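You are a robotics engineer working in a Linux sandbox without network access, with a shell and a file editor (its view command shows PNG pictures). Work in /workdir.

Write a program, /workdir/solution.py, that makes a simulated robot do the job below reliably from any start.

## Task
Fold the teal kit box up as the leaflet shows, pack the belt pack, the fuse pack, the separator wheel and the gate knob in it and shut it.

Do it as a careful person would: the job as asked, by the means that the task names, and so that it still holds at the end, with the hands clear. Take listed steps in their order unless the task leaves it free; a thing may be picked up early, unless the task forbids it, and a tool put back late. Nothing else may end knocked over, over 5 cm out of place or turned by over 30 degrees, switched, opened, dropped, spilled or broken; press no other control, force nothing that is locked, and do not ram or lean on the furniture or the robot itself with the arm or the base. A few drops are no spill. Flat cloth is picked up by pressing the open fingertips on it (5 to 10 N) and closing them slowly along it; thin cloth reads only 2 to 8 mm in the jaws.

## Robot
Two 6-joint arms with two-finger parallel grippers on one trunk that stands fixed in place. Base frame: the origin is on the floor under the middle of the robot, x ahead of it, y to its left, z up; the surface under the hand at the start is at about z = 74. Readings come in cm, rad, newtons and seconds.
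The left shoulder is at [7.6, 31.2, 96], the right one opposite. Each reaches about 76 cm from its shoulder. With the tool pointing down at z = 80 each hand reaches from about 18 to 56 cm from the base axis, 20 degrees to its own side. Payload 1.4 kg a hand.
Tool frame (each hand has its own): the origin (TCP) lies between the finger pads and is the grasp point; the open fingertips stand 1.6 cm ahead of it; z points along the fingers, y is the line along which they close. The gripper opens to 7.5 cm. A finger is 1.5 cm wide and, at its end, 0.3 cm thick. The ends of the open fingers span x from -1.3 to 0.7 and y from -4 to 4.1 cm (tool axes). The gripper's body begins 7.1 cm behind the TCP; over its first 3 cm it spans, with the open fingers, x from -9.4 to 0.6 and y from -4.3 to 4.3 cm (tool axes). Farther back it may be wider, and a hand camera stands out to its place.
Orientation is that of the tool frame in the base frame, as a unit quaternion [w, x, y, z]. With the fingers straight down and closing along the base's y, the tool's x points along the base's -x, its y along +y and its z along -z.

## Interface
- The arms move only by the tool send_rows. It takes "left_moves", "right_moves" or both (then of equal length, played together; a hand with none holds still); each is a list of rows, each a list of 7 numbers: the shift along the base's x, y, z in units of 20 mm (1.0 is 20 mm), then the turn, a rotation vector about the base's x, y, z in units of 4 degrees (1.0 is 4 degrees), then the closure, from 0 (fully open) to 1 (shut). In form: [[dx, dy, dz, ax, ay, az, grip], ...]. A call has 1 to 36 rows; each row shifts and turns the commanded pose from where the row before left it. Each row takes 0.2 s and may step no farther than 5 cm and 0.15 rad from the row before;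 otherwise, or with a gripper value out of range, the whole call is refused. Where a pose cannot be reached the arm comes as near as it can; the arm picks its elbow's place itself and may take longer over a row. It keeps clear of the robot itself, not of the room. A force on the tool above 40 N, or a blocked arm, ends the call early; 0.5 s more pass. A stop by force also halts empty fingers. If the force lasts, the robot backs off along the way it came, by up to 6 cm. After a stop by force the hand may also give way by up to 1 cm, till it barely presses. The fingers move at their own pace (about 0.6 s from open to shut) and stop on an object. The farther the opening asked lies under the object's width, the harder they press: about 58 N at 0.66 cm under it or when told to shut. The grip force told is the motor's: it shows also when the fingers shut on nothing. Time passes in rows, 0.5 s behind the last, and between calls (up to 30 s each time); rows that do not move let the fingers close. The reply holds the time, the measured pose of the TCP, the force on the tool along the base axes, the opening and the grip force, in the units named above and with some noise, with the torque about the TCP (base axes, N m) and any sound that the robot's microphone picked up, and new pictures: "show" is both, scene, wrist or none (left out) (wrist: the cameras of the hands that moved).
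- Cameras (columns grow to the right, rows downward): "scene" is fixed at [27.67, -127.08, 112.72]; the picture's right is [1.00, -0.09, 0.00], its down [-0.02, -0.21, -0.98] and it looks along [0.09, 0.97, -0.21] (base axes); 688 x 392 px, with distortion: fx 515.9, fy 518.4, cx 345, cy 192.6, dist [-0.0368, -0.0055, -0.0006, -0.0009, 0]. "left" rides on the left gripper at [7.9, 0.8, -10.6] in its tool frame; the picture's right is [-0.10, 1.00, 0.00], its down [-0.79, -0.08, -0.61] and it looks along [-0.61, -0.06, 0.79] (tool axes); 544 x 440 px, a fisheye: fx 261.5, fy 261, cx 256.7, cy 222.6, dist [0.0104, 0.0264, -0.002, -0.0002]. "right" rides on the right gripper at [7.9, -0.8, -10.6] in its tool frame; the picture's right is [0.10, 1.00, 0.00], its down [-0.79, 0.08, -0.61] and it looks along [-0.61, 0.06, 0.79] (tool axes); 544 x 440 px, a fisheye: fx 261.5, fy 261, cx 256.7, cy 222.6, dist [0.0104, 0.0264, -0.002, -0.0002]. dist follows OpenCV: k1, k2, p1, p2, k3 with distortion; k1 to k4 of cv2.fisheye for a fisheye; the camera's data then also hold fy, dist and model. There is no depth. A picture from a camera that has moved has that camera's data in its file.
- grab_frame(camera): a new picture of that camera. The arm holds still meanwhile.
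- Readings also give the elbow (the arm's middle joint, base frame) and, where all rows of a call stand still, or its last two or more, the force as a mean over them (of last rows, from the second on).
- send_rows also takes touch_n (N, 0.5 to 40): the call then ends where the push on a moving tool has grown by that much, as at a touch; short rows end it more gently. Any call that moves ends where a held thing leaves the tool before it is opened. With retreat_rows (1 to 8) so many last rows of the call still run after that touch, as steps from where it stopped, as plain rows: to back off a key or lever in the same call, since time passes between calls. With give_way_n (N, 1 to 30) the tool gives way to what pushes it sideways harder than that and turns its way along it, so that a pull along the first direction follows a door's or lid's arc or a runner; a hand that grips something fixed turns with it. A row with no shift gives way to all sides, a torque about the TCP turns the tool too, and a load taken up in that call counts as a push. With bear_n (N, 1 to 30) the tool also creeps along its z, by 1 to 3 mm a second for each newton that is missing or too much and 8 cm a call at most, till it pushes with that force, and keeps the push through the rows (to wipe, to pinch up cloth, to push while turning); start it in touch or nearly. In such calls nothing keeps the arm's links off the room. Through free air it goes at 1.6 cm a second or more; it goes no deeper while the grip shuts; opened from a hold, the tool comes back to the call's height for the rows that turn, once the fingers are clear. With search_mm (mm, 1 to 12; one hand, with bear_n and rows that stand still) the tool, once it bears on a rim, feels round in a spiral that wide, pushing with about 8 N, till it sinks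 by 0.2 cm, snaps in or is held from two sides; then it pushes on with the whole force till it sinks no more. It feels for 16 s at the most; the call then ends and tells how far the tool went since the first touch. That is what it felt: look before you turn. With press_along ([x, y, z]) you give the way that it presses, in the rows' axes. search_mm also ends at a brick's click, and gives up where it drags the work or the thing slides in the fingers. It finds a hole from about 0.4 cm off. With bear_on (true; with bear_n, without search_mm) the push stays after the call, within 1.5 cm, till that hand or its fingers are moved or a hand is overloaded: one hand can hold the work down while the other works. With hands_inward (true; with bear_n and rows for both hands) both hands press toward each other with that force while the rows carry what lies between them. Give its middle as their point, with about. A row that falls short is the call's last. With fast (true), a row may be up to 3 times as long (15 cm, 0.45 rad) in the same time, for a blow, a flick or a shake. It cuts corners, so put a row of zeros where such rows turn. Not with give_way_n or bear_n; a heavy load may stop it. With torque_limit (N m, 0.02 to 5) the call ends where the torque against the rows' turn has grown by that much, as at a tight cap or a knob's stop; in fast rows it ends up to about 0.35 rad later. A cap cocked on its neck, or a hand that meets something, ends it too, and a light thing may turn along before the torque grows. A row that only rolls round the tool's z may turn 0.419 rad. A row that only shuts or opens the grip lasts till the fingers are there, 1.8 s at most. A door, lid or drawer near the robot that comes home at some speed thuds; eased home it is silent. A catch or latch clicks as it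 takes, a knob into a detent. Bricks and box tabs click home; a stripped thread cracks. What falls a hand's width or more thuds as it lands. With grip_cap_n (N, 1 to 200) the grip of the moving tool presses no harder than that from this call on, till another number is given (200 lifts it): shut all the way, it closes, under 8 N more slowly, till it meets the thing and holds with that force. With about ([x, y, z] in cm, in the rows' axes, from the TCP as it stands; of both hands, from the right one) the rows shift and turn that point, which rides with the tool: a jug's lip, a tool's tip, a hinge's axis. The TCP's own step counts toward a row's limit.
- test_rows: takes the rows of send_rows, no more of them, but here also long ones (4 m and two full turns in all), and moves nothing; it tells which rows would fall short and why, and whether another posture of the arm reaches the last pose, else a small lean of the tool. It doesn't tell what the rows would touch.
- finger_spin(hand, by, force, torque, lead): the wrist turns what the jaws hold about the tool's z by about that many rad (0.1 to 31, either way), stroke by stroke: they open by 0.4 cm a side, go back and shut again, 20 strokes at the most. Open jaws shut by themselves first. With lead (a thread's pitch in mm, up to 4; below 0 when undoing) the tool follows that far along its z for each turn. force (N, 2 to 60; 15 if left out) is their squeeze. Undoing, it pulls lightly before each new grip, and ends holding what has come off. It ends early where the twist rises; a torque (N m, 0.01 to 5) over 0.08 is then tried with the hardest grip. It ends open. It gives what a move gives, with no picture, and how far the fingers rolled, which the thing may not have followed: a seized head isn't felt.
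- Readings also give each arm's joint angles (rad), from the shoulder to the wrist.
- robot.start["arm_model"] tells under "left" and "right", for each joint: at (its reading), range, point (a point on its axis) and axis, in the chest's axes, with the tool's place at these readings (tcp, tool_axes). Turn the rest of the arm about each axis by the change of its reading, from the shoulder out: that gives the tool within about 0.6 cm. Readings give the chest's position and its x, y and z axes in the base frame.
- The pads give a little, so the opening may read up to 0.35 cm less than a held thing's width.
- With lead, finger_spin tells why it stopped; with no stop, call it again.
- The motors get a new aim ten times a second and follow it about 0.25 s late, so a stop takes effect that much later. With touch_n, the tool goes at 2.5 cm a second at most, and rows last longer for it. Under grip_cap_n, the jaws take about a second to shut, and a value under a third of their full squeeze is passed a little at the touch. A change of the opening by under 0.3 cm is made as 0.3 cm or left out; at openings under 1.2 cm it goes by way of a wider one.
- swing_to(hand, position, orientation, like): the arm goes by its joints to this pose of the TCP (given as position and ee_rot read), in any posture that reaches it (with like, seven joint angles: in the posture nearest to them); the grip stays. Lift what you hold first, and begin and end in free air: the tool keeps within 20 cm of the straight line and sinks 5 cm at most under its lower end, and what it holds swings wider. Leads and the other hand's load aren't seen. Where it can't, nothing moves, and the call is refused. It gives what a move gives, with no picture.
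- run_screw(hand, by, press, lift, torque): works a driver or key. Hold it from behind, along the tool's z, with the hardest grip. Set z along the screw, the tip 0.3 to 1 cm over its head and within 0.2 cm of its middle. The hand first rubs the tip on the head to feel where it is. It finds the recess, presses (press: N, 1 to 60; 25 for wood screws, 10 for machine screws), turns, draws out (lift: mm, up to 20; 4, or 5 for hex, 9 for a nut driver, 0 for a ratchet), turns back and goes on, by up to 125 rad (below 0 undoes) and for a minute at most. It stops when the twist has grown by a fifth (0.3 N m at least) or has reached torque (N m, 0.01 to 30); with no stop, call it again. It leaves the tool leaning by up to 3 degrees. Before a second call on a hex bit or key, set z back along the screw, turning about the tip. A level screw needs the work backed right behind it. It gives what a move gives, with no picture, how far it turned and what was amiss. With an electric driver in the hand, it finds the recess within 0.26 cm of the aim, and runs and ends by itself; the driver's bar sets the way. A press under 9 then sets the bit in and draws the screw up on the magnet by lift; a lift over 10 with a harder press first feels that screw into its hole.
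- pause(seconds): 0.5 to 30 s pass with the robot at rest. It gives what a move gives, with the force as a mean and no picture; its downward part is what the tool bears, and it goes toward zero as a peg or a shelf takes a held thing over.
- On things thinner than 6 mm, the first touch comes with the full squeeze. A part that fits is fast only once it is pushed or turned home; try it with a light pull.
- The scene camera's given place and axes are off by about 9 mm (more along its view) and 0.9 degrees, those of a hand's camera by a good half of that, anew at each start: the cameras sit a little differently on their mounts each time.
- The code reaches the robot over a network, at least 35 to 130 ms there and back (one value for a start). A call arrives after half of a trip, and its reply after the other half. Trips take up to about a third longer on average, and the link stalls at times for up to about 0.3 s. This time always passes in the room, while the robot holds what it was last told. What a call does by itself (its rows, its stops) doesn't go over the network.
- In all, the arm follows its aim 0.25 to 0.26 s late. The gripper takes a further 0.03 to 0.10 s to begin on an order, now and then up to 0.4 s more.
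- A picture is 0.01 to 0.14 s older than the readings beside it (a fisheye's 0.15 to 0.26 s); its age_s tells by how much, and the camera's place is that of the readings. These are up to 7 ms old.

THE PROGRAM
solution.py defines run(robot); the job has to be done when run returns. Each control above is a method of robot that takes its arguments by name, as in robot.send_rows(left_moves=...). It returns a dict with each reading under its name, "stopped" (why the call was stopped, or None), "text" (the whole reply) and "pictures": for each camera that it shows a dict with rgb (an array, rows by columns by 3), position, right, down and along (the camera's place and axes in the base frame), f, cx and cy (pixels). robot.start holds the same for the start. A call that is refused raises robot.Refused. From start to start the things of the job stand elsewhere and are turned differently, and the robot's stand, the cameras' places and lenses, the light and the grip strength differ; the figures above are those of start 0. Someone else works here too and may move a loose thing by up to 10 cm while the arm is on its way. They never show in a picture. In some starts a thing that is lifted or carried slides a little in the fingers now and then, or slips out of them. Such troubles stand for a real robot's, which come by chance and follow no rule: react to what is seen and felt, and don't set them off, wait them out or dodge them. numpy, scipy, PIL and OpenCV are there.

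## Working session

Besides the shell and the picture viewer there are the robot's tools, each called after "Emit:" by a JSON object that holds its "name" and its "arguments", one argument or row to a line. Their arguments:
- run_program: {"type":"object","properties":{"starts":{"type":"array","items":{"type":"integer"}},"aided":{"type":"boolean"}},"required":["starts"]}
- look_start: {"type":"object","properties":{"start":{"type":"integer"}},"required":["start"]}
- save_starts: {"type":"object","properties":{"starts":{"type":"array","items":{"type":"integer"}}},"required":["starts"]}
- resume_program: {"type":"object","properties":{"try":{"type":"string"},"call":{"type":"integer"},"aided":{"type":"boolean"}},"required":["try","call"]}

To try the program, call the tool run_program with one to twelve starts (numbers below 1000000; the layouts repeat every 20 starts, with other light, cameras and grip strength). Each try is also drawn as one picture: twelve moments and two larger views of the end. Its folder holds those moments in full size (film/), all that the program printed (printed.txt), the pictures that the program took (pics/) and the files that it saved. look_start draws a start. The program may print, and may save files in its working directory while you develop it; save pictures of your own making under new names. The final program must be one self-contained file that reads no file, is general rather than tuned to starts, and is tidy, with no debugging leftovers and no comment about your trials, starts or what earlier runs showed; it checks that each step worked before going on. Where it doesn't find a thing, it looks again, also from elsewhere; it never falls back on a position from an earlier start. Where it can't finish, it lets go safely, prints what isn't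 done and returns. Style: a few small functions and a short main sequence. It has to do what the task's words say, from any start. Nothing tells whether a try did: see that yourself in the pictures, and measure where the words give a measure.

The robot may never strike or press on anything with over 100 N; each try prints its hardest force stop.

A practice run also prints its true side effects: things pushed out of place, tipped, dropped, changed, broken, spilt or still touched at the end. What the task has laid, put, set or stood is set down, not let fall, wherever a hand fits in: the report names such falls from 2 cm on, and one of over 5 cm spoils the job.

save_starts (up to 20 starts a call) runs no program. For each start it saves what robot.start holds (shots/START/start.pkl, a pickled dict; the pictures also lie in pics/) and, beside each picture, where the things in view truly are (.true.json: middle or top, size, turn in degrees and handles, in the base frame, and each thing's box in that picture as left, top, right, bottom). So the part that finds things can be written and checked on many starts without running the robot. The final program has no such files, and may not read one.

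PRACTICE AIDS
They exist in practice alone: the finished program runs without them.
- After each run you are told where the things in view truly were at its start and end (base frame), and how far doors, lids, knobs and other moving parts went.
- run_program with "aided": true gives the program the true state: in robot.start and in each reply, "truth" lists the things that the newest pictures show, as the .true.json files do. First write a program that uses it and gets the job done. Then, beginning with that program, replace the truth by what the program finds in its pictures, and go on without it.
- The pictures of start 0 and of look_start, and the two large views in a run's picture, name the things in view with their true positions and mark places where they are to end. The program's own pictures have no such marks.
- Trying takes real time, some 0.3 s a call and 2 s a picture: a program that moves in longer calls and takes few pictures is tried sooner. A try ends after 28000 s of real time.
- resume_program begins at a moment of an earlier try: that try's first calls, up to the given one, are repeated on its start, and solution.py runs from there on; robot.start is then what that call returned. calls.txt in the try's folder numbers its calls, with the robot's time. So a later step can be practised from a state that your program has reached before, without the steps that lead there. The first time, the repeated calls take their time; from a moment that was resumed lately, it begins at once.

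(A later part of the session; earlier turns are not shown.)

View /workdir/pics/a.png

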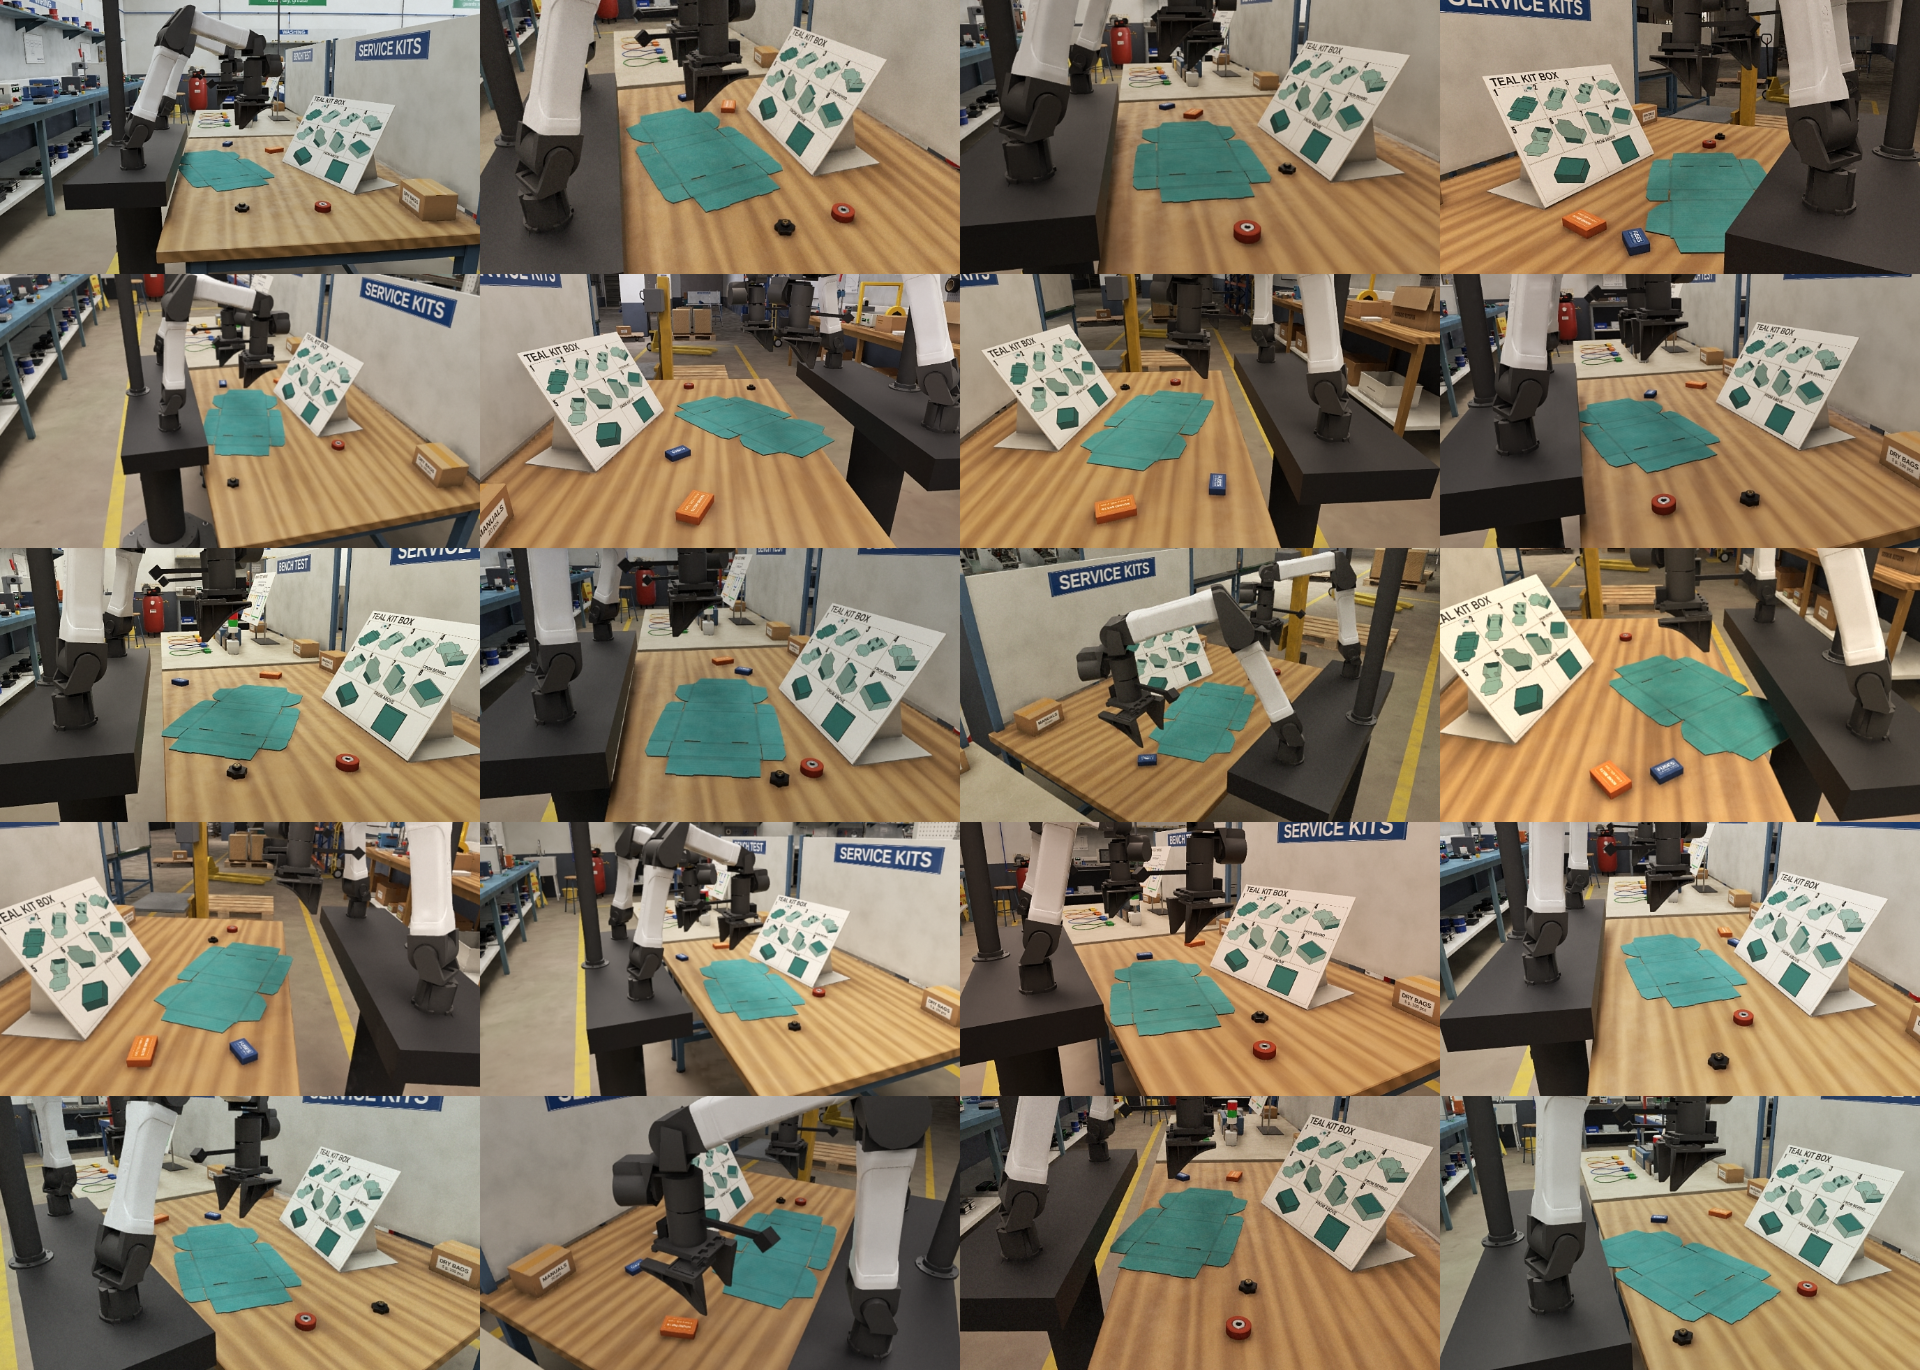

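View /workdir/pics/b.png

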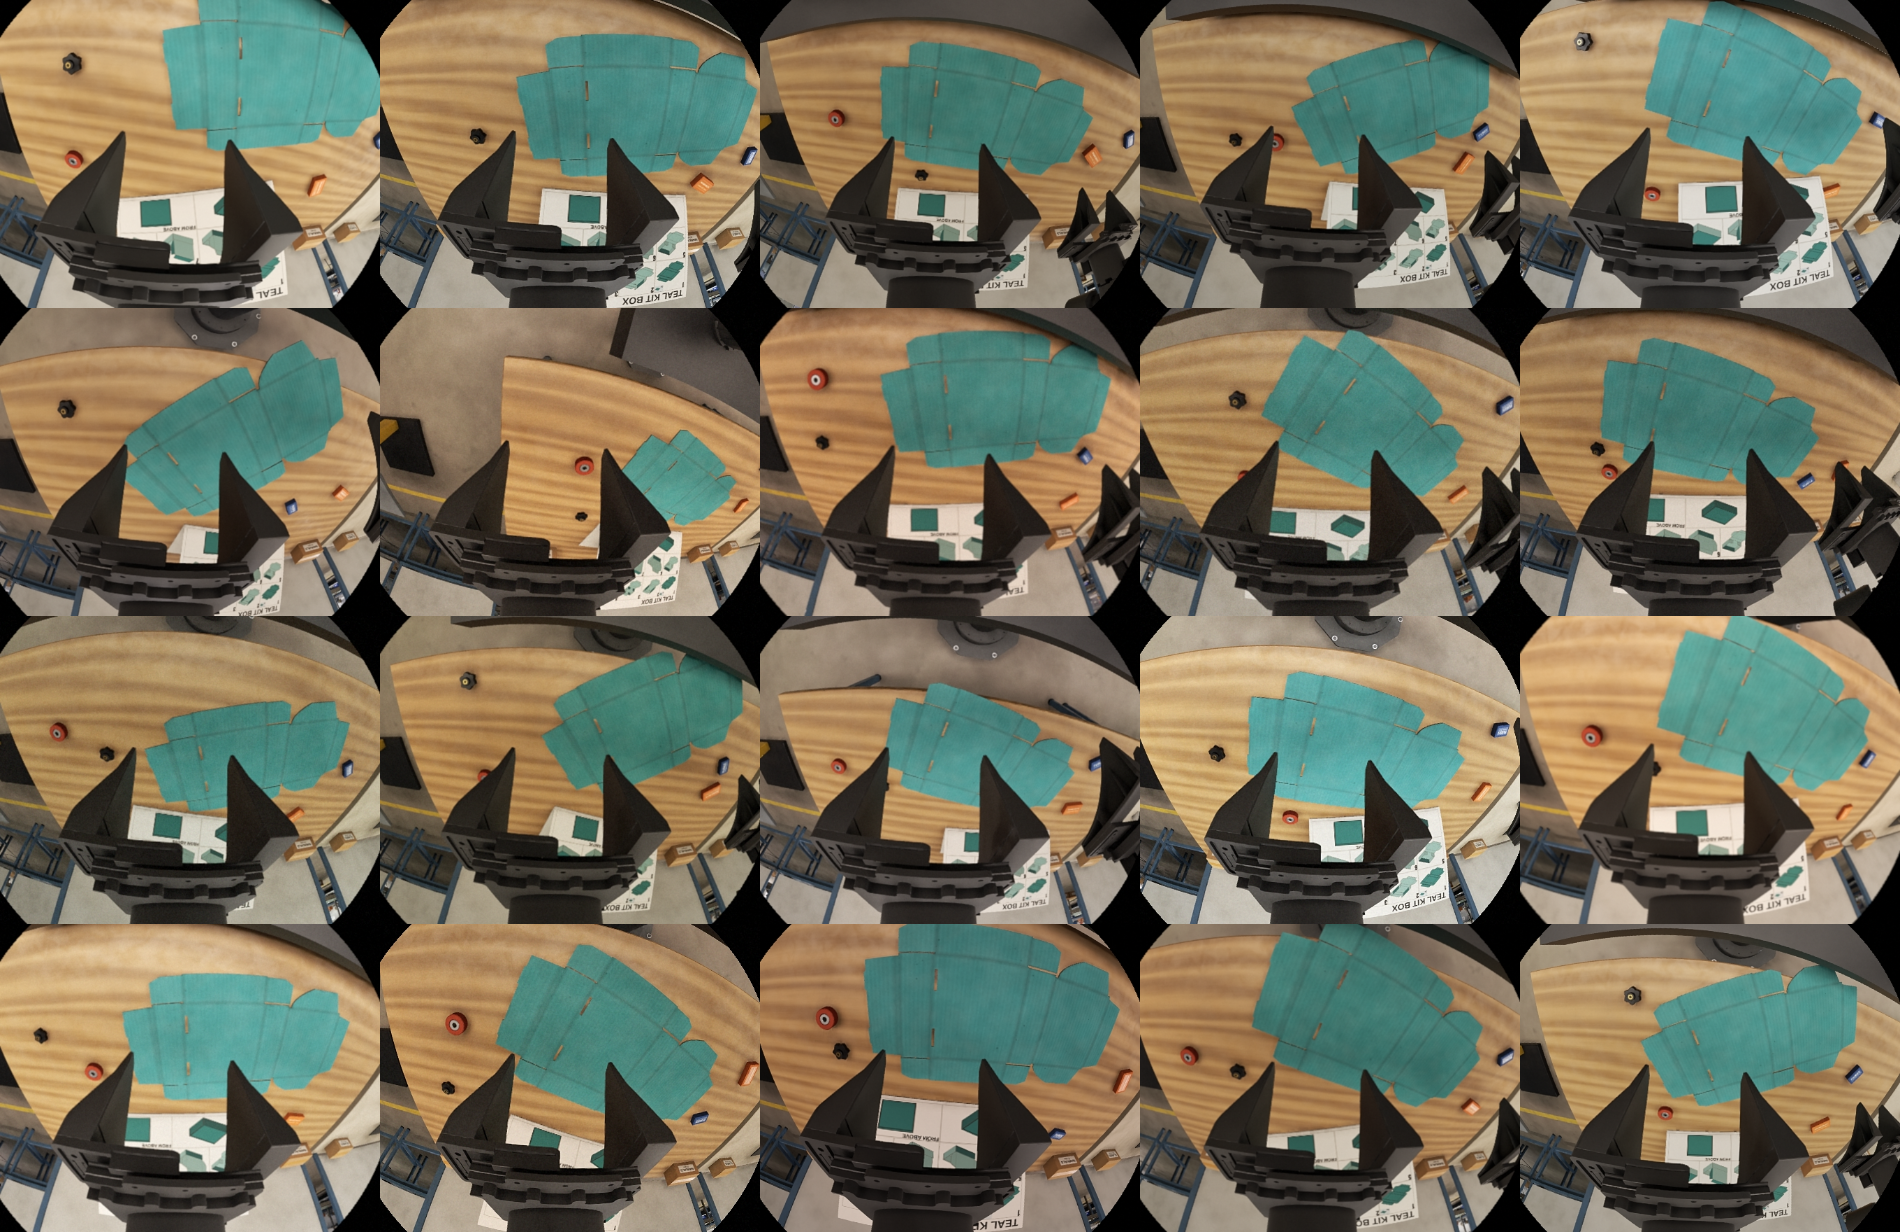

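```bash
cd /workdir; python3 -c "
import cv2, numpy as np
im=cv2.imread('shots/3/pics/000_scene.png')
a=cv2.resize(im[80:300,50:320],None,fx=4,fy=4,interpolation=cv2.INTER_CUBIC)
cv2.imwrite('pics/a.png', a)
"
python3 -c "
import json, numpy as np
from collections import defaultdict
acc=defaultdict(lambda: defaultdict(list))
for s in range(20):
    d={}
    for c in ['scene','left','right']:
        for t in json.load(open(f'shots/{s}/pics/000_{c}.true.json'))['things']:
            d[t['name']]=t
    b=d['teal kit box']; c=np.array(b['centre']); 
    # refine yaw
    a=np.radians(b['yaw']); R=np.array([[np.cos(a),np.sin(a),0],[-np.sin(a),np.cos(a),0],[0,0,1]])
    for n,t in d.items():
        if 'kit box' not in n: continue
        for k in ['centre','pivot','top']:
            if k in t: acc[n][k].append(R@(np.array(t[k])-c))
        if 'handles' in t: acc[n]['handle'].append(R@(np.array(t['handles'][0])-c))
        if 'axis' in t: acc[n]['axis'].append(R@np.array(t['axis']))
        if 'shut_open' in t: acc[n]['so'].append(t['shut_open'])
        if 'now' in t: acc[n]['now'].append([t['now']])
for n in acc:
    print(n, len(list(acc[n].values())[0]), {k:(np.round(np.mean(v,0),2).tolist(), round(float(np.std(v,0).max()),2)) for k,v in acc[n].items()})
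"
```

```text
teal kit box 20 {'centre': ([0.0, 0.0, 0.0], 0.0)}
teal kit box inside 20 {'top': ([0.0, 0.17, 0.2], 0.05)}
teal kit box inner wall 15 {'centre': ([0.0, -17.05, 0.0], 0.08), 'pivot': ([-0.0, -14.34, 0.0], 0.06), 'handle': ([-0.01, -18.97, 0.0], 0.09), 'axis': ([-1.0, 0.0, 0.0], 0.01), 'so': ([90.0, 0.0], 0.0), 'now': ([0.0], 0.0)}
teal kit box wall top 16 {'centre': ([0.01, -14.01, 0.0], 0.07), 'pivot': ([-0.01, -13.66, 0.0], 0.08), 'axis': ([-1.0, 0.0, 0.0], 0.01), 'so': ([90.0, 0.0], 0.0), 'now': ([0.0], 0.0)}
teal kit box front wall 17 {'centre': ([-0.02, -10.93, 0.0], 0.07), 'pivot': ([-0.01, -8.18, 0.0], 0.05), 'axis': ([-1.0, 0.0, 0.0], 0.01), 'so': ([90.0, 0.0], 0.0), 'now': ([0.0], 0.0)}
teal kit box left front ear 20 {'centre': ([-12.4, -10.74, 0.0], 0.07), 'pivot': ([-12.46, -7.81, 0.0], 0.08), 'handle': ([-11.33, -13.01, 0.0], 0.08), 'axis': ([-1.0, 0.0, 0.0], 0.01), 'so': ([90.0, 0.0], 0.0), 'now': ([0.0], 0.0)}
teal kit box right front ear 10 {'centre': ([12.4, -10.78, 0.0], 0.08), 'pivot': ([12.49, -7.82, 0.0], 0.1), 'handle': ([11.97, -13.03, 0.0], 0.08), 'axis': ([-1.0, 0.0, 0.0], 0.01), 'so': ([90.0, 0.0], 0.0), 'now': ([0.0], 0.0)}
teal kit box left side 18 {'centre': ([-12.42, 0.02, 0.0], 0.07), 'pivot': ([-9.64, 0.02, 0.0], 0.06), 'axis': ([0.0, 1.0, 0.0], 0.01), 'so': ([90.0, 0.0], 0.0), 'now': ([0.0], 0.0)}
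teal kit box right side 6 {'centre': ([12.45, -0.04, 0.0], 0.1), 'pivot': ([9.66, -0.04, 0.0], 0.08), 'axis': ([-0.0, -1.0, 0.0], 0.01), 'so': ([90.0, 0.0], 0.0), 'now': ([0.0], 0.0)}
teal kit box lid flap 13 {'centre': ([0.08, 31.27, 0.0], 0.15), 'pivot': ([0.09, 28.96, 0.0], 0.14), 'handle': ([0.09, 32.84, 0.0], 0.15), 'axis': ([1.0, -0.0, 0.0], 0.01), 'so': ([90.0, 0.0], 0.0), 'now': ([0.0], 0.0)}
teal kit box right lid wing 9 {'centre': ([11.39, 21.62, 0.0], 0.1), 'pivot': ([9.29, 21.29, 0.0], 0.11), 'handle': ([13.19, 22.95, 0.0], 0.13), 'axis': ([-0.01, -1.0, 0.0], 0.0), 'so': ([90.0, 0.0], 0.0), 'now': ([0.0], 0.0)}
teal kit box back wall 20 {'centre': ([0.02, 10.92, 0.0], 0.06), 'pivot': ([0.01, 8.16, 0.0], 0.06), 'axis': ([1.0, -0.0, 0.0], 0.01), 'so': ([90.0, 0.0], 0.0), 'now': ([0.0], 0.0)}
teal kit box lid 16 {'centre': ([0.03, 21.33, 0.0], 0.12), 'pivot': ([0.02, 13.66, 0.0], 0.08), 'axis': ([1.0, -0.0, 0.0], 0.01), 'so': ([90.0, 0.0], 0.0), 'now': ([0.0], 0.0)}
teal kit box left lid wing 16 {'centre': ([-11.3, 21.68, 0.0], 0.12), 'pivot': ([-9.18, 21.33, 0.0], 0.11), 'handle': ([-13.08, 22.98, 0.0], 0.14), 'axis': ([0.0, 1.0, 0.0], 0.01), 'so': ([90.0, 0.0], 0.0), 'now': ([0.0], 0.0)}
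teal kit box right back ear 7 {'centre': ([12.42, 10.73, 0.0], 0.09), 'pivot': ([12.49, 7.77, 0.0], 0.08), 'handle': ([12.02, 12.99, 0.0], 0.07), 'axis': ([1.0, -0.0, 0.0], 0.0), 'so': ([90.0, 0.0], 0.0), 'now': ([0.0], 0.0)}
teal kit box left back ear 17 {'centre': ([-12.37, 10.77, 0.0], 0.07), 'pivot': ([-12.45, 7.82, 0.0], 0.06), 'handle': ([-11.28, 13.03, 0.0], 0.08), 'axis': ([1.0, -0.0, 0.0], 0.01), 'so': ([90.0, 0.0], 0.0), 'now': ([0.0], 0.0)}
```

View /workdir/pics/a.png

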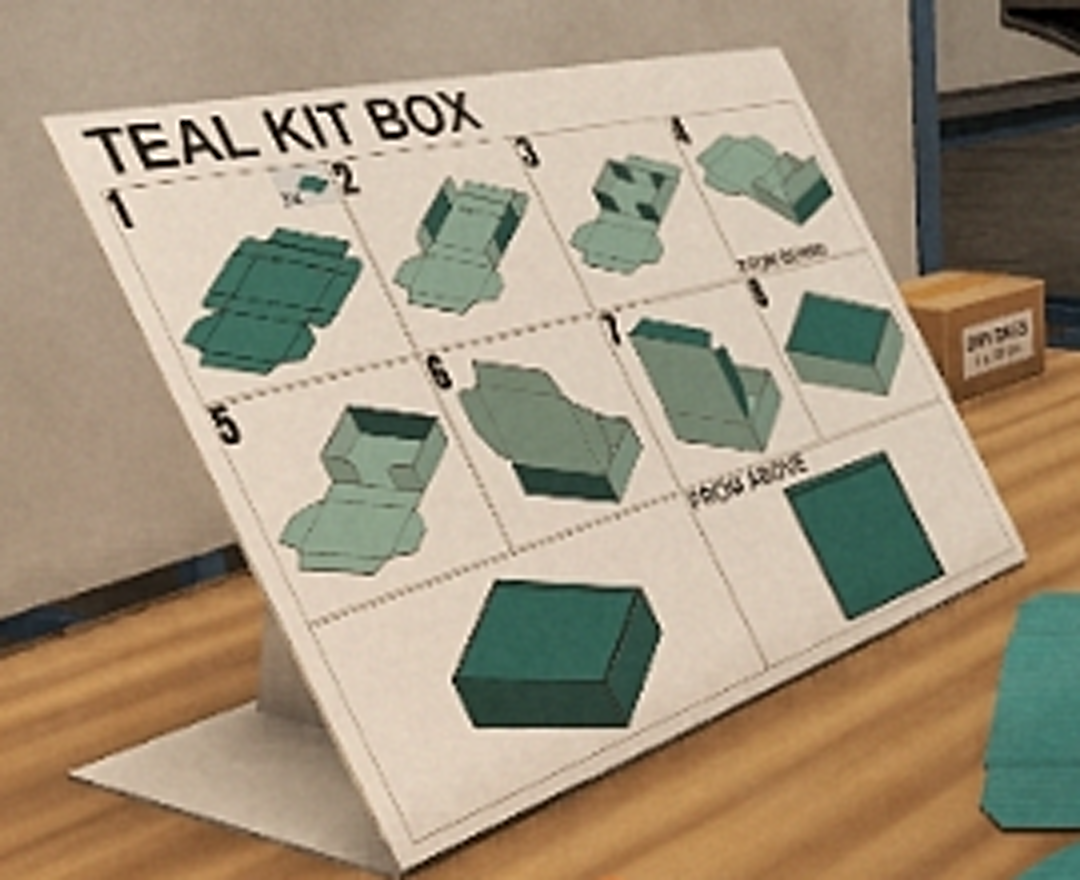

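```bash
cd /workdir; pip list 2>/dev/null | head -60; which gcc g++ cc ffmpeg; python3 --version
python3 -c "
import cv2, numpy as np
ims=[]
for s,(x0,y0,x1,y1) in [(17,(140,100,460,340)),(10,(130,100,330,290)),(16,(220,0,480,160)),(8,(200,0,400,150))]:
    im=cv2.imread(f'shots/{s}/pics/000_scene.png')[y0:y1,x0:x1]
    im=(255*(im/255.)**0.55).astype(np.uint8)
    ims.append(cv2.resize(im,(800,600),interpolation=cv2.INTER_CUBIC))
cv2.imwrite('pics/a.png', np.vstack([np.hstack(ims[:2]),np.hstack(ims[2:])]))
"
```

```text
Python 3.13.15which: no gcc in (/usr/local/sbin:/usr/local/bin:/usr/sbin:/usr/bin:/sbin:/bin)
which: no g++ in (/usr/local/sbin:/usr/local/bin:/usr/sbin:/usr/bin:/sbin:/bin)
which: no cc in (/usr/local/sbin:/usr/local/bin:/usr/sbin:/usr/bin:/sbin:/bin)
which: no ffmpeg in (/usr/local/sbin:/usr/local/bin:/usr/sbin:/usr/bin:/sbin:/bin)
```

View /workdir/pics/a.png

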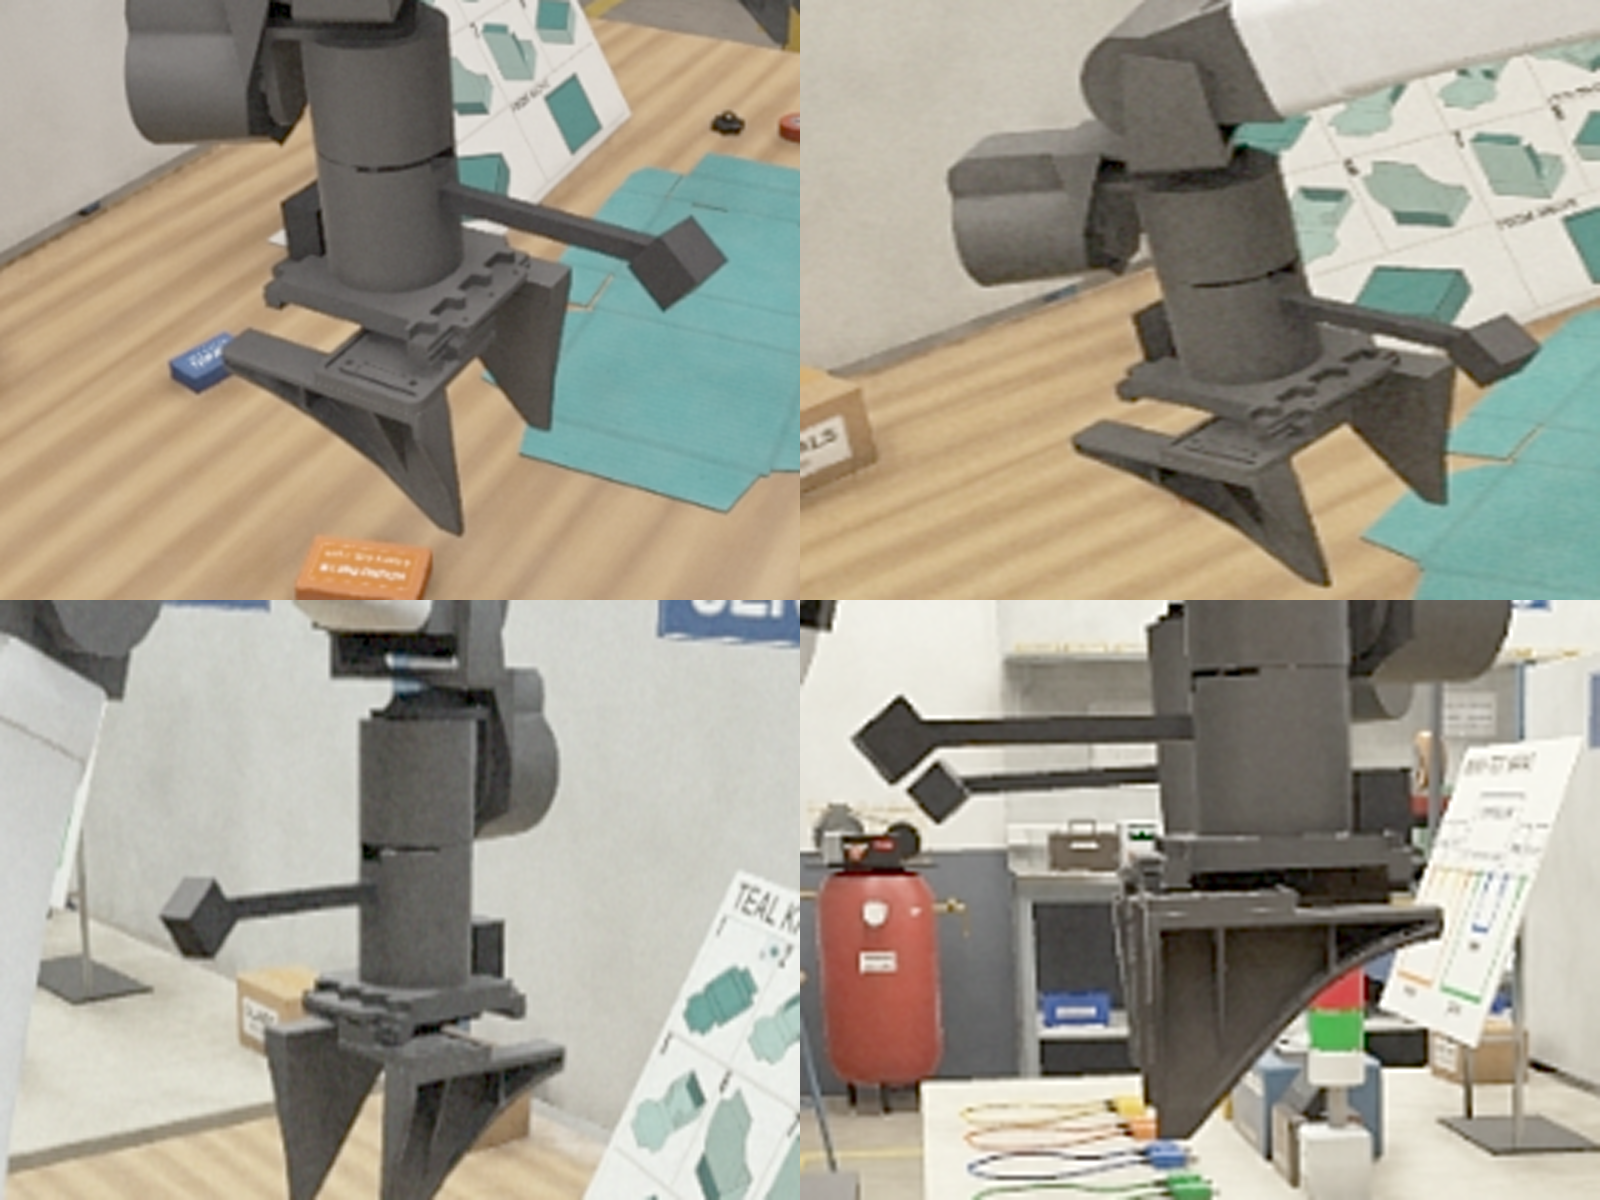

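```bash
mkdir -p /workdir/dev; cd /workdir; cat > dev/base.py <<'EOF'
import pickle
import cv2
import numpy as np
from scipy.spatial.transform import Rotation as Rot, Slerp
np.set_printoptions(precision=2, suppress=True, linewidth=170)
HANDS = ("left", "right")

def quat_to_mat(q):
    return Rot.from_quat([q[1], q[2], q[3], q[0]]).as_matrix()

def rot(axis, deg):
    a = np.asarray({"x": (1, 0, 0), "y": (0, 1, 0), "z": (0, 0, 1)}[axis] if isinstance(axis, str) else axis, float)
    return Rot.from_rotvec(a / np.linalg.norm(a) * np.radians(deg)).as_matrix()

def rotvec(m):
    return Rot.from_matrix(m).as_rotvec()

DOWN = np.diag([-1.0, 1.0, -1.0])

class Arm:
    def __init__(self, start, hand):
        m = start["arm_model"][hand]
        keep = [0, 1, 3, 4, 5, 6]
        self.q0 = np.array(m["at"])[keep]
        self.range = np.array(m["range"])[keep]
        self.point = np.array(m["point"])[keep] + start["chest position"]
        self.axis = np.array(m["axis"])[keep]
        self.axis /= np.linalg.norm(self.axis, axis=1)[:, None]
        self.tcp = np.array(m["tcp"]) + start["chest position"]
        self.R0 = Rot.from_matrix(np.array(m["tool_axes"]).T).as_matrix()

    def fk(self, q):
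        R, t = np.eye(3), np.zeros(3)
        pts, axes = [], []
        for a, p, d in zip(self.axis, self.point, q - self.q0):
            pts.append(R @ p + t); axes.append(R @ a)
            K = np.array([[0, -a[2], a[1]], [a[2], 0, -a[0]], [-a[1], a[0], 0]])
            Q = np.eye(3) + np.sin(d) * K + (1 - np.cos(d)) * K @ K
            t = t + R @ (p - Q @ p)
            R = R @ Q
        return R @ self.tcp + t, R @ self.R0, np.array(pts), np.array(axes)

    def ik(self, p, R, q=None, n=40):
        q = self.q0.copy() if q is None else np.array(q, float)
        for _ in range(n):
            P, M, pts, axes = self.fk(q)
            e = np.r_[p - P, 20 * rotvec(R @ M.T)]
            if np.linalg.norm(e) < 0.02:
                break
            J = np.vstack([np.cross(axes, P - pts).T, 20 * axes.T])
            dq = np.linalg.solve(J.T @ J + 0.5 * np.eye(6), J.T @ e)
            q = np.clip(q + dq * min(1, 0.5 / np.abs(dq).max()), *self.range.T)
        return q, np.linalg.norm(e)

class Dev:
    def __init__(self, robot):
        self.robot = robot
        self.log = []
        self.now = robot.start
        self.cmd = {h: self.pose(h) for h in HANDS}
        self.grip = {h: float(np.clip(1 - self.now[h + "_grip_width"] / 7.5, 0, 1)) for h in HANDS}
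        self.keep("start", {}, robot.start)

    def pose(self, h):
        return np.array(self.now[h + "_position"], float), quat_to_mat(self.now[h + "_ee_rot"])

    def keep(self, name, kw, r):
        self.log.append((name, kw, r))

    def save(self):
        pickle.dump(self.log, open("log.pkl", "wb"))

    def call(self, name, **kw):
        r = getattr(self.robot, name)(**kw)
        self.keep(name, kw, r)
        if "left_position" in r:
            self.now = r
        return r

    def rows(self, h, path, n):
        p, R = self.cmd[h]
        out = []
        for (P, M, g), k in zip(path, n):
            step = np.r_[(P - p) / 2, np.degrees(rotvec(M @ R.T)) / 4] / k
            out += [[*map(float, step), float(g)]] * k
            p, R = P, M
        return out

    def go(self, left=None, right=None, speed=2.0, turn=6.0, **kw):
        paths = {h: p if isinstance(p, list) else [p] for h, p in (("left", left), ("right", right)) if p is not None}
        n = None
        for h, path in paths.items():
            p, R = self.cmd[h]; g = self.grip[h]
            k = []
            for i, w in enumerate(path):
                P, M = np.array(w[0], float), w[1]
                g = w[2] if len(w) > 2 else g
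                path[i] = (P, M, g)
                k.append(max(1, int(np.ceil(max(np.linalg.norm(P - p) / speed, np.degrees(np.linalg.norm(rotvec(M @ R.T))) / turn)))))
                p, R = P, M
            n = k if n is None else np.maximum(n, k).tolist()
        rows = {h: self.rows(h, p, n) for h, p in paths.items()}
        for i in range(0, sum(n), 36):
            last = i + 36 >= sum(n)
            k2 = dict(kw)
            if not last: k2.pop("show", None)
            r = self.call("send_rows", **{h + "_moves": x[i:i + 36] for h, x in rows.items()}, **k2)
            if r["stopped"]:
                print("stopped:", r["stopped"])
                break
        for h, path in paths.items():
            self.cmd[h] = self.pose(h) if r["stopped"] else path[-1][:2]
            self.grip[h] = path[-1][2]
        return r

    def tell(self, tag=""):
        for h in HANDS:
            p, R = self.pose(h)
            print(tag, h, "p", p, "err", p - self.cmd[h][0], "rot", np.degrees(rotvec(R @ self.cmd[h][1].T)), "F", self.now[h + "_force"], "w", self.now[h + "_grip_width"])
EOF
cat > dev/e1.py <<'EOF'

def run(robot):
    d = Dev(robot)
    try:
        d.go(left=([36, 20, 96], DOWN), right=([36, -10, 96], DOWN), show="both"); d.tell("a")
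        print(d.now["text"]); print(d.now.keys())
        d.go(right=([36, -10, 96], DOWN)); d.tell("same")
        d.go(right=([36, -10, 96], DOWN)); d.tell("same")
        for dz in (0.2, 0.4, 0.6, 0.8, 1.0, 0.8, 0.6, 0.4, 0.2, 0):
            d.go(right=([36 + dz, -10 + dz, 96 + dz], DOWN)); d.tell("step %.1f" % dz)
        r = d.call("grab_frame", camera="right"); print(r.keys(), r["text"])
        d.go(left=([34, 15, 104], DOWN), right=([36, -2, 104], DOWN), show="both"); d.tell("b")
        d.go(left=([34, 35, 100], DOWN), right=([40, -5, 104], rot("y", -60) @ DOWN), show="both"); d.tell("leaflet")
        d.go(right=([40, -5, 95], rot("y", -80) @ DOWN), show="both"); d.tell("leaflet")
        d.go(right=([36, -5, 92], DOWN), show="both"); d.tell("down")
        d.go(left=([36, 14, 100], rot("z", -90) @ rot("y", -50) @ DOWN), show="both"); d.tell("look")
        d.go(right=([36, -5, 92], DOWN, 1), left=([36, 14, 94], rot("z", -90) @ rot("y", -70) @ DOWN), show="both"); d.tell("look")
        d.go(right=([36, -5, 92], rot("z", -80) @ DOWN, 1), left=([36, 14, 94], rot("z", -90) @ rot("y", -70) @ DOWN), show="both"); d.tell("look")
    finally:
        d.save()
EOF
cat dev/base.py dev/e1.py > solution.py
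```

```text
(no output)
```

Emit:
{"name": "run_program", "arguments": {
  "starts": [2],
  "aided": true
}}

```text
start 2: the program ran to its end; ended at 31 s after 21 calls; force stops 0; side effects: none; picture: runs/002_start2/film.png
truly, at the start (base frame, cm): teal kit box middle [35.8, -1.5, 74.1], turned -3.0 degrees; belt pack middle [41.7, 39.2, 74.9], turned 58.0 degrees; teal kit box inside top [35.8, -1.3, 74.3], turned -3.0 degrees; fuse pack middle [33.6, 51.9, 74.8], turned 39.0 degrees; separator wheel middle [38.2, -34.1, 74.9], turned 90.0 degrees; gate knob middle [55.0, -11.4, 75.0], turned -49.0 degrees; teal kit box lid middle [37.1, 19.8, 74.1], turned to 0.0 degrees (shut 90.0, open 0.0); teal kit box lid flap middle [37.7, 29.7, 74.1], turned to 0.0 degrees (shut 90.0, open 0.0); teal kit box right lid wing middle [48.4, 19.4, 74.1], turned to 0.0 degrees (shut 90.0, open 0.0); teal kit box left lid wing middle [25.8, 20.8, 74.1], turned to 0.0 degrees (shut 90.0, open 0.0); teal kit box back wall middle [36.5, 9.4, 74.1], turned to -0.0 degrees (shut 90.0, open 0.0); teal kit box left front ear middle [22.8, -11.5, 74.1], turned to -0.0 degrees (shut 90.0, open 0.0); teal kit box left side middle [23.4, -0.8, 74.1], turned to 0.0 degrees (shut 90.0, open 0.0); teal kit box right back ear middle [48.8, 8.5, 74.1], turned to 0.0 degrees (shut 90.0, open 0.0); teal kit box left back ear middle [24.1, 10.0, 74.1], turned to 0.0 degrees (shut 90.0, open 0.0); teal kit box front wall middle [35.2, -12.4, 74.1], turned to -0.0 degrees (shut 90.0, open 0.0)
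truly, at the end (base frame, cm): teal kit box middle [35.8, -1.5, 74.1], turned -3.0 degrees; belt pack middle [41.7, 39.2, 74.9], turned 58.0 degrees; teal kit box inside top [35.8, -1.3, 74.3], turned -3.0 degrees; fuse pack middle [33.6, 51.9, 74.8], turned 39.0 degrees; separator wheel middle [38.2, -34.1, 74.9], turned 90.0 degrees; gate knob middle [55.0, -11.4, 75.0], turned -49.0 degrees; teal kit box front wall middle [35.2, -12.4, 74.1], turned to -0.0 degrees (shut 90.0, open 0.0); teal kit box wall top middle [35.0, -15.5, 74.1], turned to -0.0 degrees (shut 90.0, open 0.0); teal kit box inner wall middle [34.8, -18.5, 74.1], turned to -0.0 degrees (shut 90.0, open 0.0); teal kit box lid middle [37.1, 19.8, 74.1], turned to 0.0 degrees (shut 90.0, open 0.0); teal kit box back wall middle [36.5, 9.4, 74.1], turned to -0.0 degrees (shut 90.0, open 0.0); teal kit box right front ear middle [47.6, -13.0, 74.1], turned to -0.0 degrees (shut 90.0, open 0.0); teal kit box left front ear middle [22.8, -11.5, 74.1], turned to -0.0 degrees (shut 90.0, open 0.0); teal kit box left lid wing middle [25.8, 20.8, 74.1], turned to 0.0 degrees (shut 90.0, open 0.0); teal kit box right lid wing middle [48.4, 19.4, 74.1], turned to 0.0 degrees (shut 90.0, open 0.0); teal kit box right side middle [48.2, -2.3, 74.1], turned to 0.0 degrees (shut 90.0, open 0.0)
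truly, parts that move: teal kit box lid turns from 90 (shut) to 0 (open) degrees: 0 at the start, 0 to 0 on the way, 0 at the end; teal kit box lid flap turns from 90 (shut) to 0 (open) degrees: 0 at the start, 0 to 0 on the way, 0 at the end; teal kit box right lid wing turns from 90 (shut) to 0 (open) degrees: 0 at the start, 0 to 0 on the way, 0 at the end; teal kit box left lid wing turns from 90 (shut) to 0 (open) degrees: 0 at the start, 0 to 0 on the way, 0 at the end; teal kit box back wall turns from 90 (shut) to 0 (open) degrees: -0 at the start, -0 to -0 on the way, -0 at the end; teal kit box left front ear turns from 90 (shut) to 0 (open) degrees: -0 at the start, -0 to -0 on the way, -0 at the end; teal kit box left side turns from 90 (shut) to 0 (open) degrees: 0 at the start, 0 to 0 on the way, 0 at the end; teal kit box right back ear turns from 90 (shut) to 0 (open) degrees: 0 at the start, 0 to 0 on the way, 0 at the end
 p [36.8  -9.3  96.63] err [ 0.   -0.1  -0.17] rot [-0.69  0.34  0.  ] F [6.2, 4.2, 1.2] w 7.5
step 0.6 left p [36.12 20.17 95.99] err [ 0.12  0.17 -0.01] rot [ 0.11 -0.11 -0.69] F [2.5, -0.8, -0.2] w 7.5
step 0.6 right p [36.53 -9.51 96.47] err [-0.07 -0.11 -0.13] rot [-0.8   0.34 -0.11] F [5.4, 3.1, 1.0] w 7.5
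step 0.4 left p [36.12 20.17 96.  ] err [0.12 0.17 0.  ] rot [ 0.11 -0.11 -0.69] F [2.3, 0.0, -1.3] w 7.5
step 0.4 right p [36.33 -9.72 96.3 ] err [-0.07 -0.12 -0.1 ] rot [-0.8   0.34 -0.23] F [6.0, 3.8, 0.3] w 7.5
step 0.2 left p [36.12 20.16 96.  ] err [0.12 0.16 0.  ] rot [ 0.11 -0.11 -0.69] F [1.9, 0.2, -1.1] w 7.5
step 0.2 right p [36.05 -9.89 96.17] err [-0.15 -0.09 -0.03] rot [-0.8   0.46 -0.23] F [4.8, 4.5, 1.6] w 7.5
step 0.0 left p [36.12 20.16 96.  ] err [0.12 0.16 0.  ] rot [ 0.11 -0.11 -0.69] F [1.9, -0.3, 0.6] w 7.5
step 0.0 right p [ 35.85 -10.12  95.91] err [-0.15 -0.12 -0.09] rot [-0.8   0.46 -0.34] F [4.9, 3.5, 1.0] w 7.5
dict_keys(['stopped', 'text', 'taken', 'truth', 'pictures']) taken
b left p [35.15 17.57 99.92] err [ 1.15  2.57 -4.08] rot [-0.11 -0.46 -0.57] F [-0.5, 1.1, -2.7] w 7.5
b right p [36.72 -6.31 99.08] err [ 0.72 -4.31 -4.92] rot [ 1.15 -2.64  0.69] F [-6.9, -4.2, -4.3] w 7.5
leaflet left p [34.75 37.42 96.26] err [ 0.75  2.42 -3.74] rot [0.57 0.34 1.15] F [-1.2, 0.3, 1.0] w 7.5
leaflet right p [39.25 -9.89 98.47] err [-0.75 -4.89 -5.53] rot [-0.37  2.2   0.18] F [3.1, 2.4, 1.5] w 7.5
leaflet left p [34.8  37.49 96.2 ] err [ 0.8   2.49 -3.8 ] rot [0.46 0.34 0.57] F [0.8, 0.7, 1.5] w 7.5
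leaflet right p [39.46 -9.85 89.1 ] err [-0.54 -4.85 -5.9 ] rot [-1.57  2.5   0.63] F [0.4, 0.3, 1.8] w 7.5
down left p [34.8  37.49 96.18] err [ 0.8   2.49 -3.82] rot [0.46 0.34 0.57] F [0.6, 0.7, 0.8] w 7.5
down right p [36.26 -9.63 87.08] err [ 0.26 -4.63 -4.92] rot [ 0.23 -2.41 -0.69] F [-5.5, -2.4, 0.3] w 7.5
look left p [36.89 16.69 95.86] err [ 0.89  2.69 -4.14] rot [1.04 0.8  1.33] F [-3.7, -0.1, -1.3] w 7.5
look right p [35.92 -9.75 87.24] err [-0.08 -4.75 -4.76] rot [ 0.11 -1.15 -0.57] F [-4.5, -3.0, 0.0] w 7.5
look left p [36.82 16.69 89.88] err [ 0.82  2.69 -4.12] rot [1.74 1.61 0.46] F [-0.4, -0.5, 2.0] w 7.5
look right p [35.86 -9.76 87.2 ] err [-0.14 -4.76 -4.8 ] rot [ 0.11 -1.03 -0.57] F [-4.0, -2.3, -0.2] w 0.0
look left p [36.95 16.53 90.04] err [ 0.95  2.53 -3.96] rot [0.73 0.54 0.21] F [-1.4, 0.3, 0.9] w 7.5
look right p [35.48 -9.98 87.09] err [-0.52 -4.98 -4.91] rot [-0.78  0.5   1.7 ] F [5.1, 1.9, -0.6] w 0.0
```

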